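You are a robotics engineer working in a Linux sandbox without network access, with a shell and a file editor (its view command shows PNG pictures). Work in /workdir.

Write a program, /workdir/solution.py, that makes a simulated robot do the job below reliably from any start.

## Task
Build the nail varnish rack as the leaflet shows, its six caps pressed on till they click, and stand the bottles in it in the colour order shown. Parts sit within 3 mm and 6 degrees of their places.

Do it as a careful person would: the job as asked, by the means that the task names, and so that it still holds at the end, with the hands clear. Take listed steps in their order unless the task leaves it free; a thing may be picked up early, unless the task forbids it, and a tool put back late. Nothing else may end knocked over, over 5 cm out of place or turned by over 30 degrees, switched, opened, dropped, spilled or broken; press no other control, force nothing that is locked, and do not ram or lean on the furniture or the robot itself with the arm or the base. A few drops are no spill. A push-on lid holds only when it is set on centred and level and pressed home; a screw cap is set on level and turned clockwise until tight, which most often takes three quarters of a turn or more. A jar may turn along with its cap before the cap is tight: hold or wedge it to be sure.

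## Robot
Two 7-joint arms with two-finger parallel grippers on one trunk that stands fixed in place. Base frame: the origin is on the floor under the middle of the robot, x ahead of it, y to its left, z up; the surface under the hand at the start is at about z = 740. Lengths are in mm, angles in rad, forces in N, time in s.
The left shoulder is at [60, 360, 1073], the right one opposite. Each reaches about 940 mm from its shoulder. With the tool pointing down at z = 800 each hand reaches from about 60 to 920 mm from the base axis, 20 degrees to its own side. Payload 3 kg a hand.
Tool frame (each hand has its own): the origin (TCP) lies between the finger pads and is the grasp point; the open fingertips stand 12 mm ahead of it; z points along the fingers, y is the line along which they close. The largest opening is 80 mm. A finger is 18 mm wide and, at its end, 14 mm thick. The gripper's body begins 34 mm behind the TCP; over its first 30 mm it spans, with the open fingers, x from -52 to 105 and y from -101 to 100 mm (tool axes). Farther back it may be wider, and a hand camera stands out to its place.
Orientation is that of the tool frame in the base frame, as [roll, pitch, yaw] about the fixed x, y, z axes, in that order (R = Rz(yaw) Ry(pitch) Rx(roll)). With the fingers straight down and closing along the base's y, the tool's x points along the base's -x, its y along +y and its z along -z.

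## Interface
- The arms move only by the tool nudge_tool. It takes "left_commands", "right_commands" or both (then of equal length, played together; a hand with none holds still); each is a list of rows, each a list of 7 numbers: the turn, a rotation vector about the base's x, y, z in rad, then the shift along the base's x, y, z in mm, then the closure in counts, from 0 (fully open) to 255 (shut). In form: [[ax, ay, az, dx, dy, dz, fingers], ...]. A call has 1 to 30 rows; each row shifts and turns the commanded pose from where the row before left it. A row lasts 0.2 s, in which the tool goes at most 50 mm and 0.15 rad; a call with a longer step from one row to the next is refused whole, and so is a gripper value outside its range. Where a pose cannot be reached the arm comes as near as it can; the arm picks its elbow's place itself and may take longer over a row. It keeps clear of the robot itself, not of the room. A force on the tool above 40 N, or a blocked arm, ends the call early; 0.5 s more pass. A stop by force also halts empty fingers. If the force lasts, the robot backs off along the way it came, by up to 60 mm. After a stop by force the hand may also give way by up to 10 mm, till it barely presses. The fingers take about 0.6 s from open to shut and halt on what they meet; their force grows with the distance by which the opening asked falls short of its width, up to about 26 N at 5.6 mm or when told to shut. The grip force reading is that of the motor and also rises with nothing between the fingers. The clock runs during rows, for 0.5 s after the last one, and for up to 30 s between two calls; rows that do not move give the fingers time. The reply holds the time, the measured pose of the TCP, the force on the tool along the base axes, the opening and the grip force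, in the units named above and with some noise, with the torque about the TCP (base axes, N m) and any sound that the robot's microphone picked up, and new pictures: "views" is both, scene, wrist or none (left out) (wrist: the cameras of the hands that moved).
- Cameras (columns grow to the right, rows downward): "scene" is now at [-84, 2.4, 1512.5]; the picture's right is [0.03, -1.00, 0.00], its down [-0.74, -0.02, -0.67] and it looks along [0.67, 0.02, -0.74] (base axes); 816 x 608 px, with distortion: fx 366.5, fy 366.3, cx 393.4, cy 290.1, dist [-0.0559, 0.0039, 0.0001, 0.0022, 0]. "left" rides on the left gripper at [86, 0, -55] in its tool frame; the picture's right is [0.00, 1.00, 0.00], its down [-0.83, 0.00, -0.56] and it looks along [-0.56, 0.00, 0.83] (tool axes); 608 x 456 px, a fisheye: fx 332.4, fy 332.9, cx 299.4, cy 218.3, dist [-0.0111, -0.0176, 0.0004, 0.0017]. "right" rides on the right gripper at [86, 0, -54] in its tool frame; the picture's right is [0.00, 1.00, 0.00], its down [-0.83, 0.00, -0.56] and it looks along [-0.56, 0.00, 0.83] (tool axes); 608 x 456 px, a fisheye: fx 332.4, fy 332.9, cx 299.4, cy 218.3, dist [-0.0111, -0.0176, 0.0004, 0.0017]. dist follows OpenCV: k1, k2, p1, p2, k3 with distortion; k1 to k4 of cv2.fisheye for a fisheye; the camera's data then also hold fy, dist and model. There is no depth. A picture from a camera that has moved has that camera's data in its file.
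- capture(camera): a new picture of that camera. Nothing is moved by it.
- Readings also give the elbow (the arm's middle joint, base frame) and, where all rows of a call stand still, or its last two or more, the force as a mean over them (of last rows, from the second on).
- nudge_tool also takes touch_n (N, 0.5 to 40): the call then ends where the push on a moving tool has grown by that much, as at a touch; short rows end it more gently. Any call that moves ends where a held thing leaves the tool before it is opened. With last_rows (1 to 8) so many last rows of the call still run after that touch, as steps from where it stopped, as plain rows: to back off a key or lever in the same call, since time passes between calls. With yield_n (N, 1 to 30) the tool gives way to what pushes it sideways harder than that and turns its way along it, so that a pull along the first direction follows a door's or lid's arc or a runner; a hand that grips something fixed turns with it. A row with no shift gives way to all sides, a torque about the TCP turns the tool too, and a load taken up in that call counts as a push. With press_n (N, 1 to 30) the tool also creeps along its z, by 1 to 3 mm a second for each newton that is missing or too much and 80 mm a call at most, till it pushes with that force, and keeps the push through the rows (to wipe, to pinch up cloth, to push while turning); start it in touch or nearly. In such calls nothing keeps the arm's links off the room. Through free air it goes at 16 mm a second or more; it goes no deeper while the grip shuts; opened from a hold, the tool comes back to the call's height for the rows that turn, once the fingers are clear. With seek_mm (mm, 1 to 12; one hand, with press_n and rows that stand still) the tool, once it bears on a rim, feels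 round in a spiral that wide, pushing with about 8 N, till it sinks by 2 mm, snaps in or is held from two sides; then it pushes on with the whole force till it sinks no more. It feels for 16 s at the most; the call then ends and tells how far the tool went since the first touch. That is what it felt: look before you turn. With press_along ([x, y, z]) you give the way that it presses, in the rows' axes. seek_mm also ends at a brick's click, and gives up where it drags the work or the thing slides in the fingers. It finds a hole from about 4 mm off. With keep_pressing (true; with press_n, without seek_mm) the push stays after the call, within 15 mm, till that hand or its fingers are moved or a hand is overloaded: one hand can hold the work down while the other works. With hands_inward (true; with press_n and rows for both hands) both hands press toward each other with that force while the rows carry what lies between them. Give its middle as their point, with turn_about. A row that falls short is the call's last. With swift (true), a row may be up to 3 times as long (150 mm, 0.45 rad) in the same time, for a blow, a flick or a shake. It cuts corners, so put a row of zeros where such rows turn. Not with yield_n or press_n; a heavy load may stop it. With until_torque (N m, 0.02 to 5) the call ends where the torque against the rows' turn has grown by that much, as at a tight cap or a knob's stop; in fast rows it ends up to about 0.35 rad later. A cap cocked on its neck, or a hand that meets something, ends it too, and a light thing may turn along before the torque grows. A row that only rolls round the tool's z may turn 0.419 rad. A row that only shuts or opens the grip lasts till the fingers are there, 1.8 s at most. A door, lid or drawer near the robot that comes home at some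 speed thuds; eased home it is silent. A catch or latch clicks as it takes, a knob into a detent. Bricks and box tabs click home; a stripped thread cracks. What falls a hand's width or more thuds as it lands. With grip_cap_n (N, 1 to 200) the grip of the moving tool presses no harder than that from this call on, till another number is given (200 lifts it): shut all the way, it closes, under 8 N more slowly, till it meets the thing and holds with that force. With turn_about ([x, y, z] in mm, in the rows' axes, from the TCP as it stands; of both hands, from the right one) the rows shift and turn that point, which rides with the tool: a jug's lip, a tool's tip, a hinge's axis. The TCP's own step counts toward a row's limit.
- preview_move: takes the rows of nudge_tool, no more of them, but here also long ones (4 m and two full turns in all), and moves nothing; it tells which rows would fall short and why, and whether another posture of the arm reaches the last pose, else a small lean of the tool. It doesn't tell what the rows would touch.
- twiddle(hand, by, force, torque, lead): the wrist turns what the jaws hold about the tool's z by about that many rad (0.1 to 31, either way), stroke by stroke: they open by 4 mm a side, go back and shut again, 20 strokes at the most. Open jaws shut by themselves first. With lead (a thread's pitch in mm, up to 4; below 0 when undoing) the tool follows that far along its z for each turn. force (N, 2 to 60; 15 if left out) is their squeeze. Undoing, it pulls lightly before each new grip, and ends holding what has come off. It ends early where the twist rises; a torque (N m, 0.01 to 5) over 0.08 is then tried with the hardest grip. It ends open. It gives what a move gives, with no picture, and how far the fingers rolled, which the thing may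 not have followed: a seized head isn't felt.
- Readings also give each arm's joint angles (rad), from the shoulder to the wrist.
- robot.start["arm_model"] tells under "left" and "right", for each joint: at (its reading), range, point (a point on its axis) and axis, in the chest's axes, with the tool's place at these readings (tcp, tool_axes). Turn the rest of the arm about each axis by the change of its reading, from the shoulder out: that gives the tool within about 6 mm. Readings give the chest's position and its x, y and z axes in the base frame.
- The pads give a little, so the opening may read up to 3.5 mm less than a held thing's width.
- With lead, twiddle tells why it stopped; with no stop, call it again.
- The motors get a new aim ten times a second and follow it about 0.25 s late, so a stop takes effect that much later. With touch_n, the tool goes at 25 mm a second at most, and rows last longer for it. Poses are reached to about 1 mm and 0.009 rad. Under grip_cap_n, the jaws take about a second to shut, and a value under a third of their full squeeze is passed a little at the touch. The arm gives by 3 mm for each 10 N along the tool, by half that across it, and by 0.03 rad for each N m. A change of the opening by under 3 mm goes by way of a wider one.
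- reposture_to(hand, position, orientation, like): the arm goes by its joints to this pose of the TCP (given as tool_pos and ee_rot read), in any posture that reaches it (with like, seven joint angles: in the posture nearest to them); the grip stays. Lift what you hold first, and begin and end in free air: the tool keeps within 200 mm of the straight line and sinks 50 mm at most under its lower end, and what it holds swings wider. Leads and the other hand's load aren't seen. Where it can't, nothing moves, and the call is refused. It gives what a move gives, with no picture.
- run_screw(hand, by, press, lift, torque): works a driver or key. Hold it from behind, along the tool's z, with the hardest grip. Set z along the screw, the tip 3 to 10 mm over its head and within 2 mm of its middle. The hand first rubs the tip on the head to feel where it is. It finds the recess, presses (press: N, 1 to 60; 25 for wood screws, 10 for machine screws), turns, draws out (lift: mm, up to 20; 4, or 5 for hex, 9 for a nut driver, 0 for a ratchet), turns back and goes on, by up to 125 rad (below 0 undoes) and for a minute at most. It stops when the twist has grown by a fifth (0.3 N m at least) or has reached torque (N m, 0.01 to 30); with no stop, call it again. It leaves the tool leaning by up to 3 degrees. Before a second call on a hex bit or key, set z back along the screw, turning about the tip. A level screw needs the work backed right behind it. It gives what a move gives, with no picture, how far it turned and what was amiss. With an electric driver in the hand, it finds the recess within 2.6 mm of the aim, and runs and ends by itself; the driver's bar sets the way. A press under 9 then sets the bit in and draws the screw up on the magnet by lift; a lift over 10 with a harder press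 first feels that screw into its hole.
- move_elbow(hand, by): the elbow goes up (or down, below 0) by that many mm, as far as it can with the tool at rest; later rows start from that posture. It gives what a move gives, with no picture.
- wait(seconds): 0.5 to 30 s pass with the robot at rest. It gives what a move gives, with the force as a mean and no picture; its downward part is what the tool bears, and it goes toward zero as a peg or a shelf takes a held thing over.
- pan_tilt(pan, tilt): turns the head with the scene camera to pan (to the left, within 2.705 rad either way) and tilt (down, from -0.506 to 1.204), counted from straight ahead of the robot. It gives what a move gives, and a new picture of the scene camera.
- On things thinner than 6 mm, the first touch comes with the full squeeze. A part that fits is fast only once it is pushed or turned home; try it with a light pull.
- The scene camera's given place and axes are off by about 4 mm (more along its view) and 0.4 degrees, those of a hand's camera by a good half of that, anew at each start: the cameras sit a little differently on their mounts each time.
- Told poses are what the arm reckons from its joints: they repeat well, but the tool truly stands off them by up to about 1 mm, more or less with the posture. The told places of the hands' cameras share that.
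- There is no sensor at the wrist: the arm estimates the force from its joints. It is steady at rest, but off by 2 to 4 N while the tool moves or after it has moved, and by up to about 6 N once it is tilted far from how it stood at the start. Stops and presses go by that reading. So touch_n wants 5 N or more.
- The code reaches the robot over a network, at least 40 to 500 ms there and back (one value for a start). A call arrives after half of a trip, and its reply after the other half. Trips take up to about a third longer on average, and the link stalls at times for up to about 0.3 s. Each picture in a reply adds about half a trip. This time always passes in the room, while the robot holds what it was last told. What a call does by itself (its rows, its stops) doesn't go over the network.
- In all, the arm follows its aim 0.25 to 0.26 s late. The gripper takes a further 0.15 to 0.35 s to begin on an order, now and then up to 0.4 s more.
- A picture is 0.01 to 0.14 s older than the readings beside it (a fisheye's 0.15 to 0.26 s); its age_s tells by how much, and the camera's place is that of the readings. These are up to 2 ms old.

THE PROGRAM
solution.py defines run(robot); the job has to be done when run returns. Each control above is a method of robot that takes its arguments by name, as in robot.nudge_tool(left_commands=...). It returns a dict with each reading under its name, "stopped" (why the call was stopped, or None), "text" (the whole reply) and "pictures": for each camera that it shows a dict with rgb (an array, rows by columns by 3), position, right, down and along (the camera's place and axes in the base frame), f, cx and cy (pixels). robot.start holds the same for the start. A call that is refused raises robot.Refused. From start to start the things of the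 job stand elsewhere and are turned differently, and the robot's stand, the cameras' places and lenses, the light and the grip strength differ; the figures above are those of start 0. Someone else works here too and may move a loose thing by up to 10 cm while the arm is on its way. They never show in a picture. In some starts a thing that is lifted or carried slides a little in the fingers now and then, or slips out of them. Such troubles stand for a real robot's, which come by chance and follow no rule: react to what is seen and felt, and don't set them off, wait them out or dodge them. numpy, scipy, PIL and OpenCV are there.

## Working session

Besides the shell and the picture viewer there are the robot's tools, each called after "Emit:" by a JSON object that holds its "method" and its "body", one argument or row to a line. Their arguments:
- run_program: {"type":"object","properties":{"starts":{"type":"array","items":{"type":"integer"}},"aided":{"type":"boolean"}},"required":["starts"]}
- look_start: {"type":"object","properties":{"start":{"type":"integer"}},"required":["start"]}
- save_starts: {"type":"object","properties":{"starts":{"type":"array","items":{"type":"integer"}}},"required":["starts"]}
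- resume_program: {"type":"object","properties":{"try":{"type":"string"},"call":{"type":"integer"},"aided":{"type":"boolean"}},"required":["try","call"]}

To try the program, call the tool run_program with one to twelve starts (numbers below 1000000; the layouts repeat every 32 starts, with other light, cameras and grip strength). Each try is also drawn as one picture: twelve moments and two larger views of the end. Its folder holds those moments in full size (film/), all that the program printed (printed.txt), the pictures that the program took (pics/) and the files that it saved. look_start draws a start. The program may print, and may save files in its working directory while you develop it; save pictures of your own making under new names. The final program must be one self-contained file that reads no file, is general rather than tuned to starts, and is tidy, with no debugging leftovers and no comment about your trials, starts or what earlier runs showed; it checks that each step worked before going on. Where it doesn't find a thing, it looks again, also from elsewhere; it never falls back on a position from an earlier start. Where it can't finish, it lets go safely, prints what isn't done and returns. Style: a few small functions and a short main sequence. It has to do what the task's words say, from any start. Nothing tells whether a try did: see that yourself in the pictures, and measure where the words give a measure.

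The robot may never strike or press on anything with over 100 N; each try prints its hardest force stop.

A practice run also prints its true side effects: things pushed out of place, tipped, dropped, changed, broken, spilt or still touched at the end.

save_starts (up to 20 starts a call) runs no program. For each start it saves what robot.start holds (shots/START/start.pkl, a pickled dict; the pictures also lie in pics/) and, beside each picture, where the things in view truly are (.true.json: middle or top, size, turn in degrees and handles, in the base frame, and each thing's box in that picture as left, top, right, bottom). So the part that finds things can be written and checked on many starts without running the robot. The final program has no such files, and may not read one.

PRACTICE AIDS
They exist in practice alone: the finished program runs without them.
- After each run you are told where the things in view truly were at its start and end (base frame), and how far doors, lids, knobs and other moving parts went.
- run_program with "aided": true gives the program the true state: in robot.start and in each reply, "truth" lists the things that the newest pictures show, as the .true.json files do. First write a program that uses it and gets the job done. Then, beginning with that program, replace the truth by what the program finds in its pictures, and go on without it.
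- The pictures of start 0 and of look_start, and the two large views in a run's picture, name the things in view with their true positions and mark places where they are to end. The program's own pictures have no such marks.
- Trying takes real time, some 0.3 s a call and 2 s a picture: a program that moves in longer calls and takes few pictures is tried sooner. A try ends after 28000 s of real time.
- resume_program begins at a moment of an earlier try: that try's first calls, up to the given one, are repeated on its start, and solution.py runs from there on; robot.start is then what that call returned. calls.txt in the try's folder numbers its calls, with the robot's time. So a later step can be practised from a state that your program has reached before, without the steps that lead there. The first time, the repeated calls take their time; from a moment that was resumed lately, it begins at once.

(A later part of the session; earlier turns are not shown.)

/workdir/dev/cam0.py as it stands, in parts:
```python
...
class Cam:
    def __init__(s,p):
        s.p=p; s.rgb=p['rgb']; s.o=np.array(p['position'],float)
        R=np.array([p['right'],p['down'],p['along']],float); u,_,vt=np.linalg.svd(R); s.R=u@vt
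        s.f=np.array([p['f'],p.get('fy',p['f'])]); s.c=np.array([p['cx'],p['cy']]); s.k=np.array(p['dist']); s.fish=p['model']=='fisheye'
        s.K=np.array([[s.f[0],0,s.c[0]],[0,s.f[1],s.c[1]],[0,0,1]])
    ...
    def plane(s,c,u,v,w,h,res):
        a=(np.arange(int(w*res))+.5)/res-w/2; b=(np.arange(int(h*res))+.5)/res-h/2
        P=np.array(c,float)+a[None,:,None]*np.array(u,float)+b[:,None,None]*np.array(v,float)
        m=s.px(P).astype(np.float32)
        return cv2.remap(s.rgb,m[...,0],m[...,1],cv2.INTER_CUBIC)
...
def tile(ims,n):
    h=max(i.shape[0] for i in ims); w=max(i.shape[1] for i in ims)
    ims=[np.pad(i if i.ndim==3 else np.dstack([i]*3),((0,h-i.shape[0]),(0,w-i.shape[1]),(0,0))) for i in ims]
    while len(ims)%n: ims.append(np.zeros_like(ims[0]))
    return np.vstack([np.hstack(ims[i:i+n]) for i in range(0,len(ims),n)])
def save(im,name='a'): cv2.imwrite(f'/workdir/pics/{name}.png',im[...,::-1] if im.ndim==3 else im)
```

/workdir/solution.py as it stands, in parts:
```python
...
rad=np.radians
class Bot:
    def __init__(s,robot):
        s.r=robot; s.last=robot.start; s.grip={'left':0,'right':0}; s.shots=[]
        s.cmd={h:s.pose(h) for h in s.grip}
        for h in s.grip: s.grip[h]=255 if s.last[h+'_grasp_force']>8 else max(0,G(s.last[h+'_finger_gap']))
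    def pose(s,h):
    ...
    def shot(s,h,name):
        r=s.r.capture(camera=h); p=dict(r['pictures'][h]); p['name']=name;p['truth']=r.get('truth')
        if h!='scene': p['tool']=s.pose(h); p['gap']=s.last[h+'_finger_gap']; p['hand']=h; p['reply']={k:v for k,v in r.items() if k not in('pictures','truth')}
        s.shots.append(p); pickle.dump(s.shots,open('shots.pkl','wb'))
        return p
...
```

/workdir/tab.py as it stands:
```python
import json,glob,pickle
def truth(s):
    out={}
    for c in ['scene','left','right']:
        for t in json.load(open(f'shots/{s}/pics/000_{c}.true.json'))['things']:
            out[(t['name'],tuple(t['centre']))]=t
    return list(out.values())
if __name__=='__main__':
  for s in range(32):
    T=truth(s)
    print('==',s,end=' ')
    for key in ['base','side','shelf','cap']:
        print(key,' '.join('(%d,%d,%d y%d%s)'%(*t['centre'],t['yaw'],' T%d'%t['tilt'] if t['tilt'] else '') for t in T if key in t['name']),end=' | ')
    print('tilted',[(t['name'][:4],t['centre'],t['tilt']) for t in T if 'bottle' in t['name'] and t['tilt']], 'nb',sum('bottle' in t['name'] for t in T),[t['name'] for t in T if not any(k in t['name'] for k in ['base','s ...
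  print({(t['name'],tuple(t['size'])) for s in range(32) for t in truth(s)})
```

View /workdir/pics/a.png

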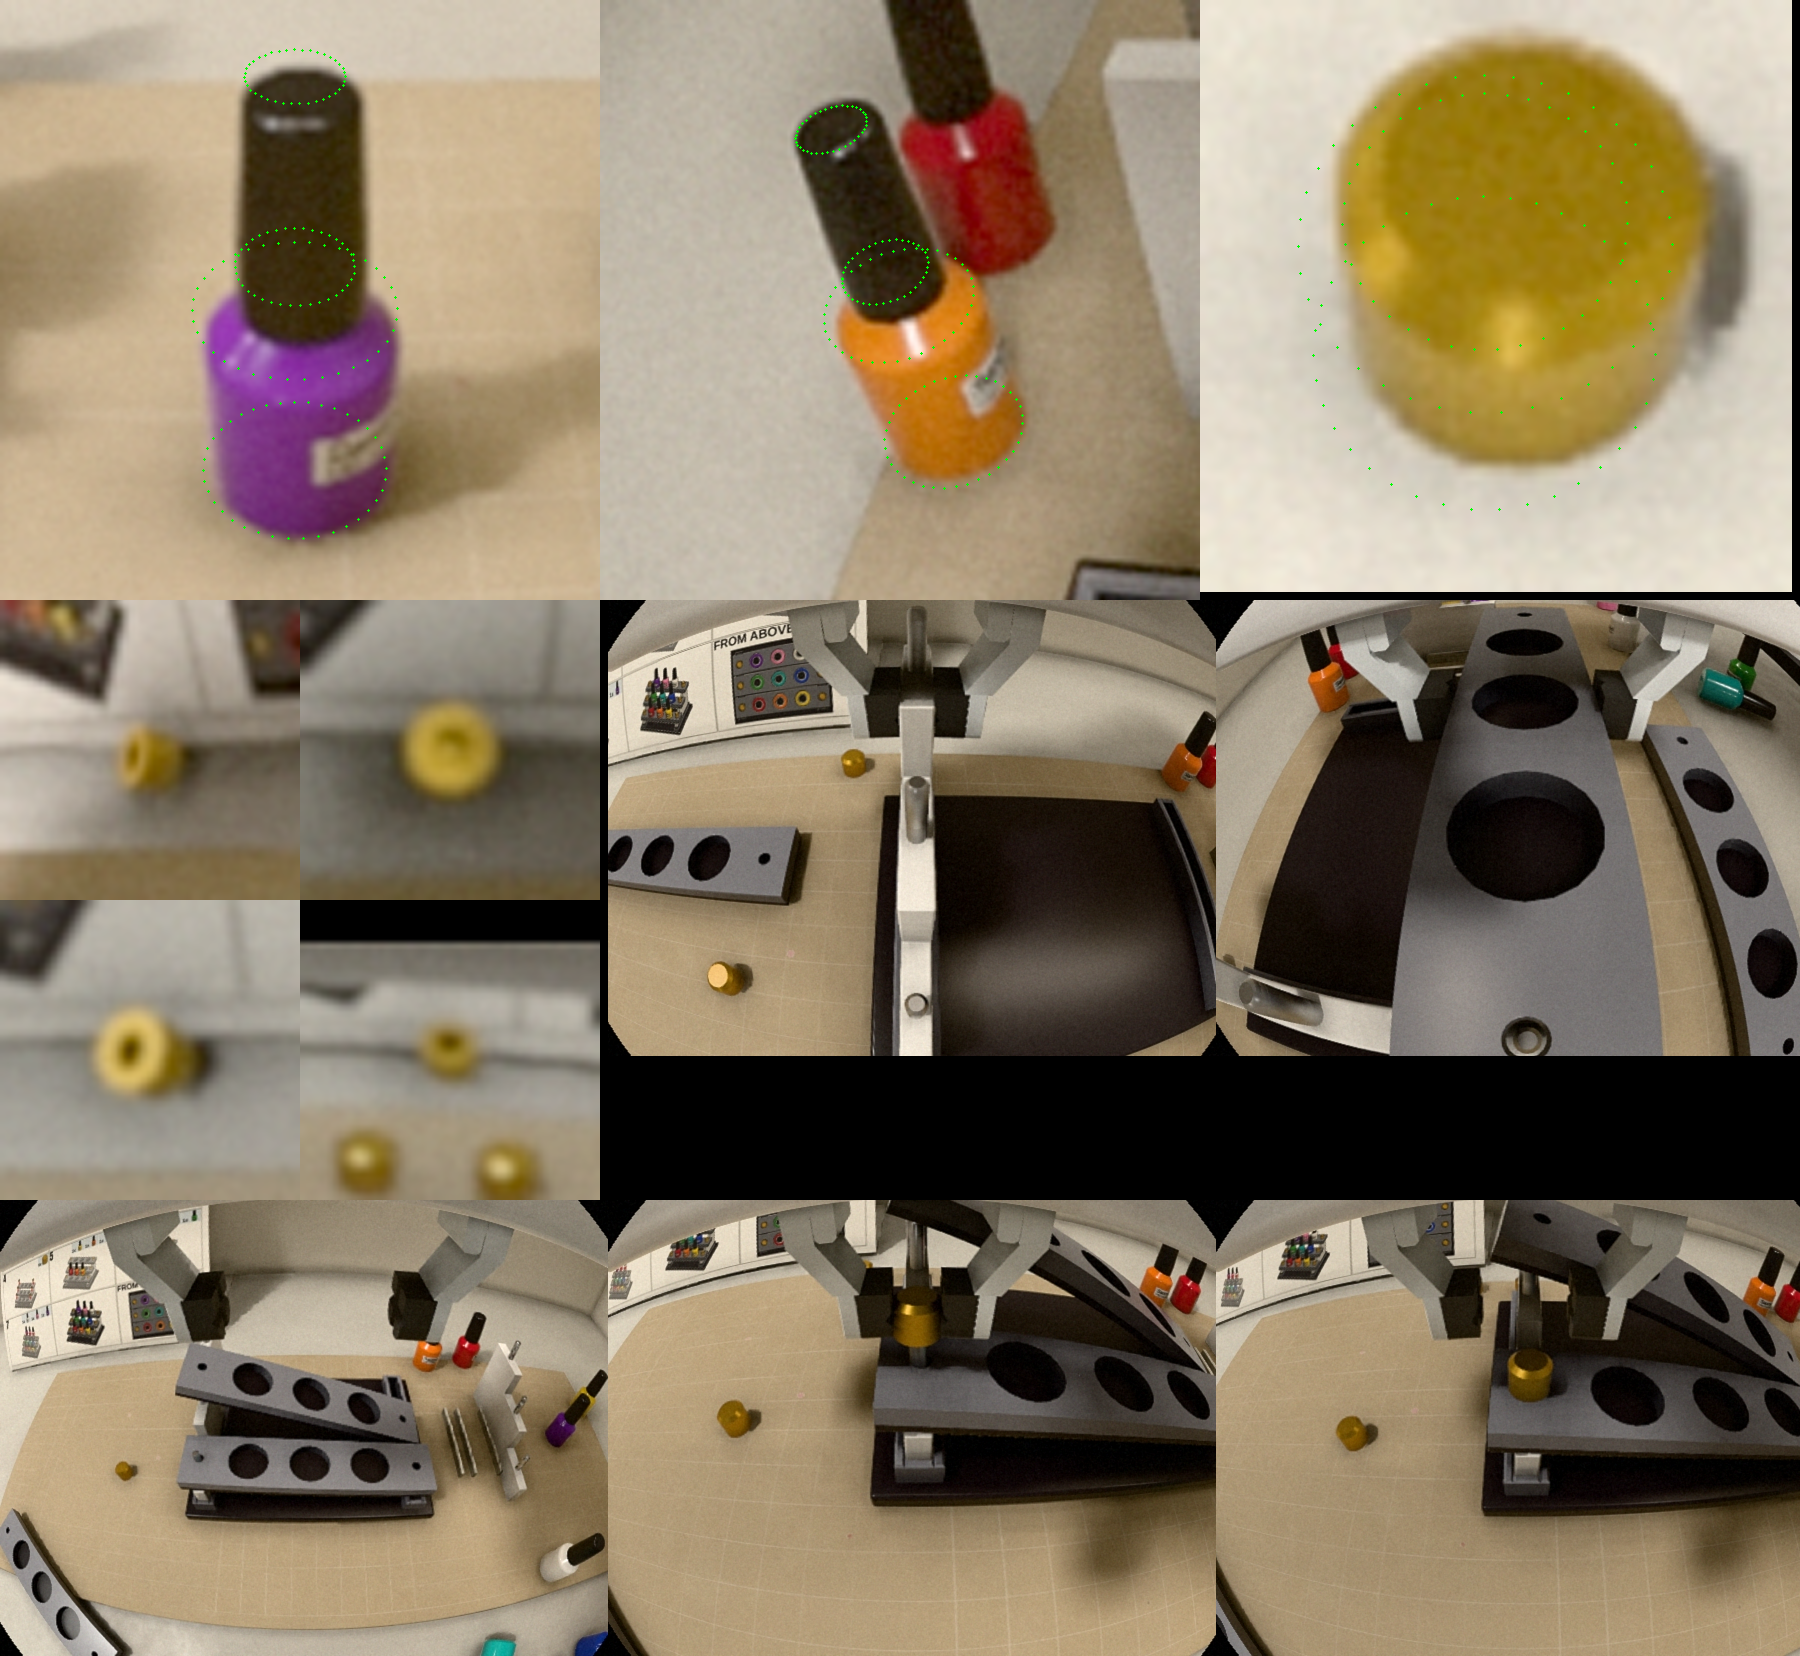

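```bash
cd /workdir; mkdir -p src
cat > src/s1_shapes.py <<'E'
"""Builds the nail varnish rack and stands the bottles in it in the leaflet's colour order.

Lengths are in mm and angles in rad. A pose is a 4 x 4 matrix in the robot's base frame. A thing's own
frame lies in the middle of its foot, with x from the rack's front to its back, y to the left and z up.
"""
import heapq
import itertools
from dataclasses import dataclass, field

import cv2
import numpy as np
from numpy.linalg import inv, norm
from scipy.spatial.transform import Rotation

DEG = np.pi / 180
UP = np.array([0.0, 0.0, 1.0])
TABLE_Z = 740.0
HANDS = ("left", "right")

# The leaflet: rows from the lowest shelf up, each from left to right.
ROWS = (("red", "orange", "yellow"), ("green", "teal", "blue"), ("purple", "pink", "white"))
HUES = {"red": 357, "orange": 24, "gold": 42, "yellow": 51, "green": 122, "teal": 177, "blue": 223,
        "purple": 277, "pink": 333}
STEPS = ((-46, 26), (0, 54), (46, 82))  # a side's steps: middle and height
SLOTS = (88, -88)
WELLS = (48, 0, -48)
PLATE, SLOT_TOP, PIN, SHELF_TOP, WELL_FLOOR, MAT_TOP = 10, 23, 22, 13, 5, 6


# ---------------------------------------------------------------- poses

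def shift(x=0.0, y=0.0, z=0.0):
    pose = np.eye(4)
    pose[:3, 3] = x, y, z
    return pose


def turn(x=0.0, y=0.0, z=0.0):
    pose = np.eye(4)
    pose[:3, :3] = cv2.Rodrigues(np.array([x, y, z], float))[0]
    return pose


def carry(pose, points):
    return points @ pose[:3, :3].T + pose[:3, 3]


def heading(pose):
    return np.arctan2(pose[1, 0], pose[0, 0])


def rotation_between(a, b):
    return Rotation.from_matrix(b[:3, :3] @ a[:3, :3].T).as_rotvec()


def unit(vectors):
    return vectors / (norm(vectors, axis=-1, keepdims=True) + 1e-12)


def wrap(angle, middle=0.0):
    return (angle - middle + np.pi) % (2 * np.pi) - np.pi + middle


# ---------------------------------------------------------------- shapes

class Shape:
    """Boxes (x, y, half x, half y, foot, top), turned parts (x, y, [(z, radius), ...]) and the rims of
    holes (x, y, z, radius). `step` is the spacing of the points on its edges."""

    def __init__(self, boxes=(), turned=(), rims=(), step=4.0):
        self.boxes = [np.array([[x - a, y - b, foot], [x + a, y + b, top]], float) for x, y, a, b, foot, top in boxes]
        self.turned = [(np.array([x, y, 0.0]), np.array(profile, float)) for x, y, profile in turned]
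        self.step = step
        self.hulls = [np.array(list(itertools.product(*box.T))) for box in self.boxes]
        for axis, profile in self.turned:
            rings = [self.arc(axis, (z, r, 0), (z, r, 2 * np.pi))[:, :3] for z, r in profile]
            self.hulls += [np.vstack(pair) for pair in zip(rings, rings[1:])]
        self.corners = np.vstack(self.hulls)
        self.low, self.high = self.corners.min(0), self.corners.max(0)
        self.middle = (self.low + self.high) / 2
        self.radius = norm(self.corners - self.middle, axis=1).max()
        circles = [self.arc(np.array([x, y, 0.0]), (z, r, 0), (z, r, 2 * np.pi)) for x, y, z, r in rims]
        self.edges = np.vstack([np.zeros((0, 6)), *circles, *self.box_edges()])

    def spaced(self, a, b, length):
        count = max(1, round(length / self.step))
        return a + np.outer((np.arange(count) + 0.5) / count, np.subtract(b, a))

    def arc(self, axis, a, b):
        """Points and tangents on a turned surface between two places (z, radius, angle)."""
        dz, dr, da = np.subtract(b, a)
        z, r, angle = self.spaced(a, b, norm([dz, dr, da * a[1]])).T
        c, s = np.cos(angle), np.sin(angle)
        return np.c_[axis + np.c_[r * c, r * s, z], unit(np.c_[dr * c - da * r * s, dr * s + da * r * c, dz + 0 * z])]

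    def box_edges(self):
        """Points and tangents on the outer edges of the united boxes."""
        for corners in self.hulls[:len(self.boxes)]:
            for a, b in itertools.combinations(corners, 2):
                if np.count_nonzero(a != b) == 1:
                    points = self.spaced(a, b, norm(b - a))
                    around = np.array(list(itertools.product((-0.1, 0.1), repeat=3)))
                    points = points[self.holds(points[:, None] + around).sum(1) == 2]
                    yield np.c_[points, np.tile(unit(b - a), (len(points), 1))]

    def holds(self, points, margin=0.0):
        inside = np.zeros(points.shape[:-1], bool)
        for low, high in self.boxes:
            inside |= ((points > low - margin) & (points < high + margin)).all(-1)
        for axis, profile in self.turned:
            z = points[..., 2]
            near = norm((points - axis)[..., :2], axis=-1) < np.interp(z, *profile.T) + margin
            inside |= near & (z > profile[0, 0] - margin) & (z < profile[-1, 0] + margin)
        return inside

    def outline(self, eye):
        """The edges, and the silhouette of the turned parts as seen from `eye`."""
        parts = [self.edges]
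        for axis, profile in self.turned:
            x, y, z = eye - axis
            dz, dr = np.diff(profile, axis=0).T
            grazing = np.arccos(np.clip((profile[:-1, 1] + dr / dz * (z - profile[:-1, 0])) / (np.hypot(x, y) + 1e-9), -1, 1))
            angles = np.r_[np.pi * (z < profile[0, 0]), grazing, np.pi * (z > profile[-1, 0])]
            path = np.c_[np.repeat(profile, 2, axis=0), np.repeat(angles, 2)[1:-1]]
            for a, b in zip(path, path[1:]):
                if abs(a[2] - b[2]) > 0.1 or (a[0] != b[0] and 0 < a[2] < np.pi):
                    for side in (1, -1):
                        parts.append(self.arc(axis, *(np.array([a, b]) * (1, 1, side) + (0, 0, np.arctan2(y, x)))))
        return np.vstack(parts)


def slot_walls(y):
    return ([(0, y + dy, 73.6, 2, PLATE, SLOT_TOP) for dy in (-7.5, 7.5)]
            + [(x, y, 2, 9.4, PLATE, SLOT_TOP) for x in (-71.6, 71.6)])


SHAPES = {
    "mat": Shape([(0, 0, 150, 390, 0, MAT_TOP)], step=12),
    "leaflet": Shape([(2, 0, 2, 220, 0, 310), (-0.2, -140, 0.2, 55, 12, 92)], step=8),
    "base": Shape([(0, 0, 80, 108, 0, PLATE), *slot_walls(SLOTS[0]), *slot_walls(SLOTS[1])], step=5),
    "side": Shape([(x, 0, 23, 5, 0, z) for x, z in STEPS],
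                  [(x, 0, [(z, 3), (z + PIN - 1.5, 3), (z + PIN, 2)]) for x, z in STEPS], step=3),
    "shelf": Shape([(0, 0, 22, 103, 0, SHELF_TOP)], step=3.5,
                   rims=[(0, y, SHELF_TOP, 16) for y in WELLS] + [(0, y, z, 3.7) for y in SLOTS for z in (0, SHELF_TOP)]),
    "cap": Shape(turned=[(0, 0, [(0, 8), (11.5, 8), (14, 6)])], rims=[(0, 0, 0, 3.7)], step=1),
    "bottle": Shape(turned=[(0, 0, [(0, 13.5), (1.5, 15), (31, 15), (38.5, 9), (73, 7.6), (75, 6.3)])],
                    rims=[(0, 0, 38.5, 9)], step=2.5),
}


def hand_shape(gap):
    """The fingers, the palm and the camera, in the tool frame."""
    fingers = [(0, side * (gap / 2 + thick / 2), wide, thick / 2, foot, top) for side in (1, -1)
               for wide, thick, foot, top in ((9, 14, -8, 12.2), (10, 20, -16, -8), (10.5, 26.5, -36, -16))]
    return Shape(fingers + [(0, 0, 32, 102, -100, -34)], step=50)


@dataclass(eq=False)
class Thing:
    kind: str
    colour: str = ""
    pose: np.ndarray = None
    shape: Shape = None
    seat: np.ndarray = None  # its pose on the base, once it is a part of the rack
    views: list = field(default_factory=list)  # the last pictures that show it where it is

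    def __post_init__(self):
        self.shape = self.shape or SHAPES[self.kind]

    def __str__(self):
        return f"{self.colour} {self.kind}".strip()

    def at(self, pose):
        return Thing(self.kind, self.colour, pose, self.shape)

    @property
    def middle(self):
        return carry(self.pose, self.shape.middle)


E
cat > src/s2_vision.py <<'E'
# ---------------------------------------------------------------- pictures

MOUNT = shift(85.7, 0, -54.3) @ turn(y=-34.18 * DEG) @ turn(z=90 * DEG)  # a hand camera in its tool frame


class View:
    """A picture with its camera's lens and pose, and the hand that is in the way."""

    def __init__(self, picture, pose=None, hand=None):
        if pose is None:
            pose = shift(*picture["position"])
            pose[:3, :3] = np.transpose([picture[axis] for axis in ("right", "down", "along")])
        self.pose, self.hand, self.rgb = pose, hand, np.asarray(picture["rgb"], np.uint8)
        self.focal = np.array([picture["f"], picture.get("fy", picture["f"])])
        self.centre = np.array([picture["cx"], picture["cy"]])
        self.dist = np.r_[picture.get("dist", ()), np.zeros(5)]
        self.fisheye = picture.get("model") == "fisheye"

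    @property
    def eye(self):
        return self.pose[:3, 3]

    def pixels(self, points):
        q, k = (points - self.eye) @ self.pose[:3, :3], self.dist
        if self.fisheye:
            r = np.hypot(q[..., 0], q[..., 1]) + 1e-9
            angle = np.minimum(np.arctan2(r, q[..., 2]), 1.4)
            flat = q[..., :2] * (angle * np.polyval([*k[3::-1], 1], angle ** 2) / r)[..., None]
        else:
            flat = np.clip(q[..., :2] / np.maximum(q[..., 2:], 1), -1.6, 1.6)
            r2, skew = (flat ** 2).sum(-1, keepdims=True), k[[3, 2]]
            flat = flat * (np.polyval([k[4], k[1], k[0], 1], r2) + 2 * (flat @ skew)[..., None]) + r2 * skew
        return flat * self.focal + self.centre

    def shows(self, pixels):
        inside = ((pixels > 3) & (pixels < np.array(self.rgb.shape[1::-1]) - 4)).all(-1)
        return inside & (norm(pixels - self.centre, axis=-1) < (self.focal[0] * 0.95 if self.fisheye else np.inf))

    def hidden(self, points, things):
        """Which points have one of the things between them and the camera."""
        rays, hidden = unit(self.eye - points), np.zeros(len(points), bool)
        depths = np.r_[1.5, 2.5, 4, 6, np.arange(8, 150, 3.0)]
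        for thing in [*things, *([self.hand] if self.hand else [])]:
            near = np.flatnonzero(~hidden & (norm(np.cross(thing.middle - points, rays), axis=1) < thing.shape.radius))
            start, way = carry(inv(thing.pose), points[near]), rays[near] @ thing.pose[:3, :3]
            samples = start[:, None] + depths[:, None] * way[:, None]
            ray, depth = np.nonzero(((samples > thing.shape.low) & (samples < thing.shape.high)).all(-1))
            hidden[near[ray[thing.shape.holds(samples[ray, depth], -0.5)]]] = True
        return hidden

    def outline(self, things, others):
        """The points and tangents of the things' edges that this view shows."""
        points, tangents = [], []
        for thing in things:
            edges = thing.shape.outline(carry(inv(thing.pose), self.eye))
            points.append(carry(thing.pose, edges[:, :3]))
            tangents.append(edges[:, 3:] @ thing.pose[:3, :3].T)
        points, tangents = np.vstack(points), np.vstack(tangents)
        keep = self.shows(self.pixels(points)) & (norm(np.cross(unit(points - self.eye), tangents), axis=1) > 0.3)
        keep[keep] = ~self.hidden(points[keep], [*things, *others])
        return points[keep], tangents[keep]

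    def free_of(self, things):
        """A mask of the pixels that show neither the things nor the hand."""
        grid = np.indices(self.rgb.shape[1::-1]).T
        mask = np.ascontiguousarray(self.shows(grid), np.uint8)
        for thing in [*things, *([self.hand] if self.hand else [])]:
            for hull in thing.shape.hulls:
                if thing.shape.boxes and len(hull) == 8:
                    faces = [np.linspace(hull[face], hull[np.roll(face, -1)], 8, axis=1).reshape(-1, 3) for face in BOX_FACES]
                else:
                    faces = [hull[cv2.convexHull(np.float32(self.pixels(carry(thing.pose, hull))), returnPoints=False)[:, 0]]]
                for face in faces:
                    cv2.fillPoly(mask, [np.int32(self.pixels(carry(thing.pose, face)).round())], 0)
        return np.float32(cv2.erode(mask, np.ones((5, 5))))


BOX_FACES = np.array([[0, 1, 3, 2], [4, 5, 7, 6], [0, 1, 5, 4], [2, 3, 7, 6], [0, 2, 6, 4], [1, 3, 7, 5]])
CONTRASTS = np.float32([[0.33, 0.34, 0.33], [1.2, -1.2, 0], [0.7, 0.7, -1.4]])  # brightness and two of colour


def sample(image, pixels):
    return cv2.remap(image, np.float32(pixels), None, cv2.INTER_LINEAR, borderMode=cv2.BORDER_REPLICATE)


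# ---------------------------------------------------------------- fitting shapes to the edges in pictures

FINE = 0.5  # px between the samples across an edge


def edge_profiles(view, things, others, frame, spread):
    """For each edge point in sight: how it moves across its edge with the pose, and the contrast there."""
    points, tangents = view.outline(things, others)
    if len(points) < 4:
        return None
    pixels = view.pixels(points)
    along = unit(view.pixels(points + 0.1 * tangents) - pixels)
    across = along[:, ::-1] * (1, -1)
    axes = frame[:3, :3].T
    motions = [*axes, *(np.cross(axis, points - frame[:3, 3]) for axis in axes)]
    slopes = np.transpose([((view.pixels(points + 1e-3 * m) - pixels) * across).sum(1) * 1e3 for m in motions]) * spread
    line = pixels[:, None] + np.arange(-62, 63)[:, None] * FINE * across[:, None]
    image = np.float32(view.rgb)
    colours = np.mean([sample(image, line + d * along[:, None]) for d in (-1.2, 0, 1.2)], axis=0) @ CONTRASTS.T
    return slopes, norm(colours[:, 4:] + colours[:, 3:-1] - colours[:, 1:-3] - colours[:, :-4], axis=-1) / 3


def likeliest_move(slopes, contrast, offset):
    """A random search for the move that lays the most points on edges."""
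    strength = contrast / (contrast + 6)
    strength = np.float32(strength * contrast / (cv2.dilate(contrast, np.ones((1, 9))) + 1e-6))
    random, best = np.random.default_rng(0), np.zeros(6)
    rows, reach = np.arange(len(slopes))[::1 + len(slopes) // 500], np.median(norm(slopes, axis=1))
    for width in (1.0, 0.5, 0.25, 0.12):
        soft = cv2.GaussianBlur(strength, (0, 1), max(0.5, 0.2 * reach * width / FINE))
        moves = best + width * random.standard_normal((1200, 6)) * np.linspace(0, 1.3, 1200)[:, None] ** 0.3
        columns = np.clip(np.rint(moves @ slopes[rows].T / FINE).astype(int) + soft.shape[1] // 2, 0, soft.shape[1] - 1)
        best = moves[np.argmax(soft[rows, columns].mean(1) - 0.003 * ((moves + offset) ** 2).sum(1))]
    return best


def nearest_edges(contrast, expected):
    """The place (px) and strength (0 to 1) of the best edge near each expected place."""
    before, here, after = contrast[:, :-2], contrast[:, 1:-1], contrast[:, 2:]
    between = 0.5 * (after - before) / np.maximum(2 * here - before - after, 1e-3)
    places = (np.arange(here.shape[1]) - here.shape[1] // 2 + np.clip(between, -0.5, 0.5)) * FINE
    strength = (here >= before) * (here > after) * here ** 2 / (here ** 2 + 16)
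    best = np.arange(len(here)), np.argmax(strength * np.exp(-((places - expected[:, None]) / 2.5) ** 2), axis=1)
    return places[best], strength[best]


def fit(things, views, others, spread, frame=None, rounds=3, search=2):
    """Fits things, as one rigid body, to pictures. `spread` tells how far they may be off along and about the
    axes of `frame`. Gives the move that corrects their poses and the share of their edges that was found."""
    frame = shift(*things[0].middle) if frame is None else frame
    spread = np.array(spread) * (1, 1, 1, DEG, DEG, DEG)
    offset, move, share = np.zeros(6), np.eye(4), 0.0
    for count in range(rounds):
        moved = [thing.at(move @ thing.pose) for thing in things]
        profiles = [p for p in (edge_profiles(view, moved, others, frame, spread) for view in views) if p]
        if not profiles:
            return move, 0.0
        slopes, contrast = (np.vstack(part) for part in zip(*profiles))
        step = likeliest_move(slopes, contrast, offset) if count < search else np.zeros(6)
        for _ in range(6):
            places, strength = nearest_edges(contrast, slopes @ step)
            weights = strength / (1 + ((places - slopes @ step) / 1.2) ** 2) ** 2
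            step = np.linalg.solve((slopes.T * weights) @ slopes + np.eye(6), slopes.T @ (weights * places) - offset)
        offset, share = offset + step, weights.sum() / (len(weights) + 4)
        move = frame @ shift(*(offset * spread)[:3]) @ turn(*(offset * spread)[3:]) @ inv(frame)
    return move, share


PAD_CORNERS = ((9.2, 1.5, 6.2), (9.2, 8.8, 6.2), (8.4, 8.8, -7.6), (8.4, 7.5, -7.6), (-8.4, 7.5, -7.6), (-8.4, 1, -7.6))


def pad_edges(gap):
    """The outline of the two black finger pads, as a thing in the tool frame."""
    shape = Shape([(0, 0, 0.1, 0.1, 0, 0.1)], step=0.7)
    shape.edges = np.zeros((0, 6))
    for side in (1, -1):
        corners = (np.array(PAD_CORNERS) + (0, gap / 2, 0)) * (1, side, 1)
        for a, b in zip(corners, corners[1:]):
            points = shape.spaced(a, b, norm(b - a))[1:-1]
            shape.edges = np.r_[shape.edges, np.c_[points, np.tile(unit(b - a), (len(points), 1))]]
    return Thing("pads", pose=np.eye(4), shape=shape)


def camera_mount(picture, gap):
    """Where a hand's camera truly sits, from how it sees the finger pads."""
    move, share = fit([pad_edges(gap)], [View(picture, MOUNT)], [], (2, 2, 2.5, 0.15, 0.15, 0.2), MOUNT)
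    return inv(move) @ MOUNT, share


E
cat > dev/dv.py <<'E'
import glob,pickle,sys,time,json
sys.path.insert(0,'/workdir'); sys.path.insert(0,'/workdir/dev')
for f in sorted(glob.glob('/workdir/src/s*.py')): exec(compile(open(f).read(),f,'exec'))
from cam0 import tile,save,grid as gridlines,Cam
from tab import truth
np.set_printoptions(precision=2,suppress=True,linewidth=170)
def toolpose(reply,h):
    T=shift(*reply[h+'_tool_pos']); T[:3,:3]=Rotation.from_euler('xyz',reply[h+'_ee_rot']).as_matrix(); return T
def vec(T): return np.r_[T[:3,3],Rotation.from_matrix(T[:3,:3]).as_rotvec()/DEG]
def overlay(view,things,others=(),k=2,crop=None,gamma=.7):
    im=cv2.resize((255*(view.rgb/255.)**gamma).astype(np.uint8),None,fx=k,fy=k,interpolation=cv2.INTER_CUBIC)
    P,_=view.outline(things,others)
    for u in view.pixels(P): cv2.circle(im,tuple(((u+.5)*k).astype(int).tolist()),0 if k<3 else 1,(0,255,0),-1)
    if crop:
        m=(view.pixels(things[0].middle)*k).astype(int); c=int(crop*k); im=np.pad(im,((c,c),(c,c),(0,0))); m=np.clip(m,0,[608*k,456*k]); im=im[m[1]:m[1]+2*c,m[0]:m[0]+2*c]
    return im[::-1,::-1] if view.fisheye else im
E
cat > t.py <<'E'
exec(open('dev/dv.py').read())
from scipy.optimize import least_squares
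D=[]
for f in [f'shots/{s}/start.pkl' for s in range(32)]+sorted(glob.glob('runs/008*/start.pkl')):
    d=pickle.load(open(f,'rb'))
    for h in HANDS: D.append((d['pictures'][h],d[h+'_finger_gap']))
for it in range(5):
    M=[camera_mount(*d) for d in D]
    V=np.array([vec(inv(MOUNT)@m) for m,s in M]); print('mean',V.mean(0),'sd',V.std(0),'share',np.percentile([s for m,s in M],[0,10,50]))
    # residual per edge point with the mean correction taken out
    mean=shift(*V.mean(0)[:3]*[0,1,1])@turn(*V.mean(0)[3:]*DEG*[1,0,0])
    obs=[]
    for (p,gap),(m,s) in zip(D,M):
        v=View(p,m); th=pad_edges(gap); sl,c=edge_profiles(v,[th],[],MOUNT,np.ones(6)); P,T=v.outline([th],[])
        px=v.pixels(P); ac=unit(v.pixels(P+.1*T)-px)[:,::-1]*(1,-1); pl,st=nearest_edges(c,np.zeros(len(P)))
        obs.append((View(p,m@inv(mean)),gap,px+pl[:,None]*ac,ac,st))
    C0=np.array(PAD_CORNERS); W=[]
    for i,(a,b) in enumerate(zip(C0,C0[1:])):
        n=max(1,round(norm(b-a)/.7))
        for t in ((np.arange(n)+.5)/n)[1:-1]: w=np.zeros(6); w[i]=1-t; w[i+1]=t; W.append(w)
    W=np.array(W)
    def res(x):
        C=C0+x.reshape(6,3); r=[x*1.]
        for v,gap,px,ac,st in obs:
            P=W@C+(0,gap/2,0); r.append(((v.pixels(np.r_[P,P*(1,-1,1)])-px)*ac).sum(1)*st)
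        return np.concatenate(r)
    r=least_squares(res,np.zeros(18),loss='cauchy',f_scale=.5); PAD_CORNERS=(C0+r.x.reshape(6,3)).round(2); print(np.median(abs(r.fun)),PAD_CORNERS.tolist())
print(V[:6])
S=pickle.load(open('runs/006_start0/shots.pkl','rb'))
for s in S[:10]: m,sh=camera_mount(s,s['gap']); print(s['gap'],vec(inv(MOUNT)@m),carry(inv(m),np.zeros(3)),round(sh,2))
E
time python3 t.py
```

```text
mean [ 0.18  1.88 -0.75 -0.01  0.01  0.02] sd [1.28 1.38 2.32 0.01 0.03 0.11] share [0.27 0.68 0.71]
0.1051689715769738 [[5.05, 1.51, 13.05], [9.61, 8.87, 9.26], [10.34, 8.44, -7.61], [8.4, 7.58, -5.93], [-7.29, 7.59, -5.88], [-8.39, 1.0, -5.15]]
mean [0.16 0.13 0.04 0.02 0.02 0.01] sd [1.24 1.34 2.39 0.02 0.04 0.13] share [0.46 0.8  0.89]
0.10394889769921081 [[5.35, 0.73, 12.81], [9.52, 8.94, 9.52], [10.42, 8.52, -7.72], [8.88, 7.67, -5.82], [-7.02, 7.51, -5.95], [-8.15, 0.96, -5.19]]
mean [ 0.25 -0.06 -0.13 -0.    0.02  0.02] sd [1.28 1.41 2.06 0.02 0.04 0.13] share [0.41 0.81 0.89]
0.10124487547842594 [[5.6, 0.51, 12.55], [9.2, 9.06, 9.76], [10.39, 8.46, -8.02], [8.95, 7.72, -5.7], [-7.0, 7.44, -5.95], [-8.01, 0.93, -5.25]]
mean [ 0.24 -0.    0.   -0.    0.02  0.02] sd [1.28 1.41 2.06 0.02 0.04 0.13] share [0.4  0.81 0.89]
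0.10378987369983597 [[5.86, 0.35, 12.34], [9.09, 9.14, 9.86], [10.43, 8.44, -8.27], [9.07, 7.72, -5.7], [-6.93, 7.41, -5.98], [-7.89, 0.91, -5.31]]
mean [ 0.24 -0.01 -0.01  0.    0.02  0.01] sd [1.28 1.41 2.06 0.02 0.04 0.13] share [0.4  0.81 0.88]
0.1052512523642812 [[6.05, 0.24, 12.18], [9.02, 9.18, 9.92], [10.45, 8.42, -8.41], [9.14, 7.71, -5.71], [-6.89, 7.38, -6.0], [-7.79, 0.89, -5.37]]
[[ 0.25 -2.1   0.99  0.01  0.07  0.11]
 [ 0.72  0.88 -3.19 -0.04  0.04  0.  ]
 [ 0.21  0.95 -0.36 -0.01  0.03 -0.05]
 [ 1.09  1.05 -0.67 -0.03 -0.03 -0.16]
 [-1.32  0.53 -0.64 -0.01  0.03  0.1 ]
 [ 0.84  0.15  0.5   0.02  0.04 -0.06]]
80.0 [ 0.25 -2.08  0.97  0.01  0.07  0.11] [-0.28 42.5  92.09] 0.89
80.0 [ 0.31 -2.11  0.98  0.01  0.03  0.09] [-0.29 42.52 92.08] 0.88
80.0 [ 0.33 -2.06  0.97  0.02  0.05  0.15] [-0.29 42.49 92.08] 0.87
80.0 [ 0.29 -2.11  0.96  0.01  0.04  0.1 ] [-0.29 42.51 92.1 ] 0.9
80.0 [ 0.23 -2.11  1.    0.02  0.07  0.1 ] [-0.26 42.53 92.06] 0.85
80.0 [ 0.29 -2.14  0.95  0.    0.06  0.09] [-0.32 42.54 92.11] 0.9
80.0 [ 0.29 -2.09  0.94  0.02  0.06  0.12] [-0.29 42.51 92.12] 0.89
60.0 [ 0.31 -2.    1.18  0.02  0.04  0.09] [-0.31 42.42 91.87] 0.9
30.0 [ 0.21 -1.65  1.84  0.03  0.02 -0.06] [-0.29 42.08 91.21] 0.78
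10.0 [ 0.29 -0.57  3.4   0.03 -0.    0.01] [-0.28 41.   89.65] 0.74
real	0m23.575s
user	0m41.865s
sys	0m0.232s
```

```bash
cd /workdir; export OPENBLAS_NUM_THREADS=1; sed -i '1i import os; os.environ["OPENBLAS_NUM_THREADS"]="1"' dev/dv.py
python3 - <<'E'
s=open('t.py').read()
s=s.replace("for it in range(5):","PAD_CORNERS=C00=np.array([[8.7,1.5,9.8],[8.7,9.1,10],[8.7,8.7,-5.9],[8.7,7.7,-5.5],[-8,7.5,-5.4],[-8,1,-5.3]])\nfor it in range(3):").replace("r=[x*1.]","r=[((C-C00)*[30,1,1]).ravel()]")
open('dev/padfit.py','w').write(s)
E
python3 dev/padfit.py | sed -n '5,6p;19,22p'
cat > t.py <<'E'
exec(open('dev/dv.py').read())
S=[Cam(p) for p in pickle.load(open('runs/004_start0/shots.pkl','rb'))]
def tri(obs):
    M=np.zeros((3,3));v=np.zeros(3)
    for i,(x,y) in obs:
        d=S[i].ray([607-x,455-y]);Q=np.eye(3)-np.outer(d,d);M+=Q;v+=Q@S[i].o
    return np.linalg.solve(M,v)
print(tri([(0,(479,188)),(4,((1641-912)/1.5,225/1.5))]),tri([(0,(139,188)),(3,(172/1.5,220/1.5))]),tri([(0,(124,444)),(5,(639-608,166)),(6,(1452-1216,93))]),tri([(0,(499,434)),(7,(191,610-456)),(8,(865-608,563-456))]))
E
python3 t.py
```

```text
mean [ 0.25 -0.    0.   -0.    0.02  0.01] sd [1.28 1.4  2.06 0.02 0.04 0.12] share [0.44 0.85 0.91]
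0.09677127307294608 [[8.7, 1.5, 10.03], [8.7, 9.38, 10.18], [10.48, 8.39, -5.57], [8.7, 7.54, -5.88], [-6.48, 7.17, -6.22], [-8.0, 0.83, -5.26]]
80.0 [ 0.3  -2.07  0.93  0.02  0.05  0.13] [-0.29 42.49 92.12] 0.91
60.0 [ 0.33 -2.    1.2   0.01  0.03  0.09] [-0.32 42.4  91.85] 0.92
30.0 [ 0.24 -1.63  1.99  0.01 -0.   -0.08] [-0.29 42.05 91.07] 0.76
10.0 [ 0.26 -0.41  3.87  0.02  0.    0.  ] [-0.25 40.83 89.19] 0.68
[1002.16  203.87 1006.26] [ 985.11  621.44 1006.14] [845.43 618.67 746.34] [854.82 201.29 744.75]
```

```bash
cd /workdir; python3 - <<'E'
import re
s=open('src/s2_vision.py').read()
s=re.sub(r"PAD_CORNERS = .*\n","PAD_CORNERS = ((8.7, 1.5, 10.0), (8.7, 9.4, 10.2), (10.5, 8.4, -5.6), (8.7, 7.55, -5.9), (-6.5, 7.15, -6.2), (-8, 0.8, -5.3))\n",s)
open('src/s2_vision.py','w').write(s)
E
cat >> dev/dv.py <<'E'
def oldviews(run,start='shots/0/start.pkl'):
    d=pickle.load(open(start,'rb')); M={h:camera_mount(d['pictures'][h],d[h+'_finger_gap'])[0] for h in HANDS}; V=[]
    for i,s in enumerate(pickle.load(open(f'runs/{run}/shots.pkl','rb'))):
        if s['model']!='fisheye': continue
        h=s.get('hand') or ('right' if s['name'] in('sides','bottle') or 'side_' in s['name'] else 'left')
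        if 'tool' in s: T=shift(*s['tool'][0]); T[:3,:3]=s['tool'][1]
        else: T=toolpose(s['reply'],h)
        V.append(View(s,T@M[h],Thing('hand',pose=T,shape=hand_shape(s.get('gap',80)))))
    return V
E
cat > t.py <<'E'
exec(open('dev/dv.py').read())
V=oldviews('006_start0')
sh=Thing('shelf',pose=shift(720,335,746))
for v in V[:7]:
    t=time.time(); m,s=fit([sh],[v],[],(3,3,3,2,2,2)); print(vec(m@sh.pose),round(s,2),round(time.time()-t,2))
W=oldviews('004_start0')
b=Thing('base',pose=shift(688,75,746)); ims=[]
for v in [W[7],W[8],W[10],W[11]]:
    m,s=fit([b],[v],[],(3,3,3,2,2,2)); print('base',vec(m@b.pose),round(s,2))
    if len(ims)<1: ims.append(overlay(v,[b.at(m@b.pose)],k=1.5))
sd=[Thing('side',pose=shift(688,y,746)) for y in(-78,-124)]
for v in [W[7],W[9],W[10],W[11],W[12]]:
    m,s=fit(sd[:1],[v],sd[1:],(3,3,3,2,2,2)); print('side',vec(m@sd[0].pose),round(s,2))
c=Cam(pickle.load(open('runs/004_start0/shots.pkl','rb'))[0]); c.o=W[0].eye; c.R=W[0].pose[:3,:3].T
L=shift(850,410,745.5)@turn(z=1.7*DEG)@turn(y=.5)
ims.append(gridlines(c.plane(carry(L,np.array([0,0,150.])),-L[:3,1],-L[:3,2],450,330,2),2,20))
sub=[]
for p,vs,kind in [((694,-222,746),[12,11,9],'bottle'),((804,-66,746),[9,8,7],'bottle'),((715,574,740),[6,5],'cap')]:
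    t=Thing(kind,pose=shift(*p)); m,s=fit([t],[W[i] for i in vs],sd,(3,3,.5,.3,.3,0)); print(kind,vec(m@t.pose),s)
    sub.append(overlay(W[vs[0]],[t.at(m@t.pose)],sd,k=4 if kind=='bottle' else 8,crop=76 if kind=='bottle' else 38))
save(np.vstack([tile(ims,2),tile(sub,3)]))
E
python3 t.py
```

```text
[719.34 334.83 745.1   -0.1    0.41  -0.  ] 0.89 0.09
[719.33 334.23 745.54  -0.39   1.8   -0.07] 0.88 0.09
[720.49 335.17 744.69  -0.03   0.13  -0.08] 0.87 0.08
[719.7  334.1  745.25  -0.21   0.02   0.04] 0.9 0.06
[718.7  334.67 745.81  -0.1    2.85   0.  ] 0.87 0.05
[718.8  335.66 745.47   0.32   2.16  -0.06] 0.88 0.05
[719.69 334.64 744.75  -0.02   0.45   0.05] 0.86 0.05
base [687.1   76.08 743.99  -0.17   0.66   0.01] 0.73
base [687.32  74.14 744.26  -0.6    0.27  -0.19] 0.72
base [687.08  74.93 743.2   -0.45   0.01  -0.08] 0.82
base [688.43  75.33 742.52   0.41   0.8    0.28] 0.66
side [687.78 -78.45 744.84  -1.4   -0.41  -0.18] 0.74
side [687.2  -77.83 744.26  -0.02   0.15  -0.61] 0.65
side [687.03 -78.38 744.67  -0.74  -0.06  -0.46] 0.65
side [688.2  -79.   745.32  -0.19  -0.22  -0.05] 0.76
side [687.86 -78.22 744.58  -0.1    0.11   0.09] 0.72
bottle [ 693.37 -223.1   746.39   -0.43    0.1     0.  ] 0.4993416712060493
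bottle [802.35 -65.2  746.48  -0.07   0.17   0.  ] 0.6100123289006364
cap [715.42 572.62 740.06  -0.01  -0.05   0.  ] 0.7012226900277325
```

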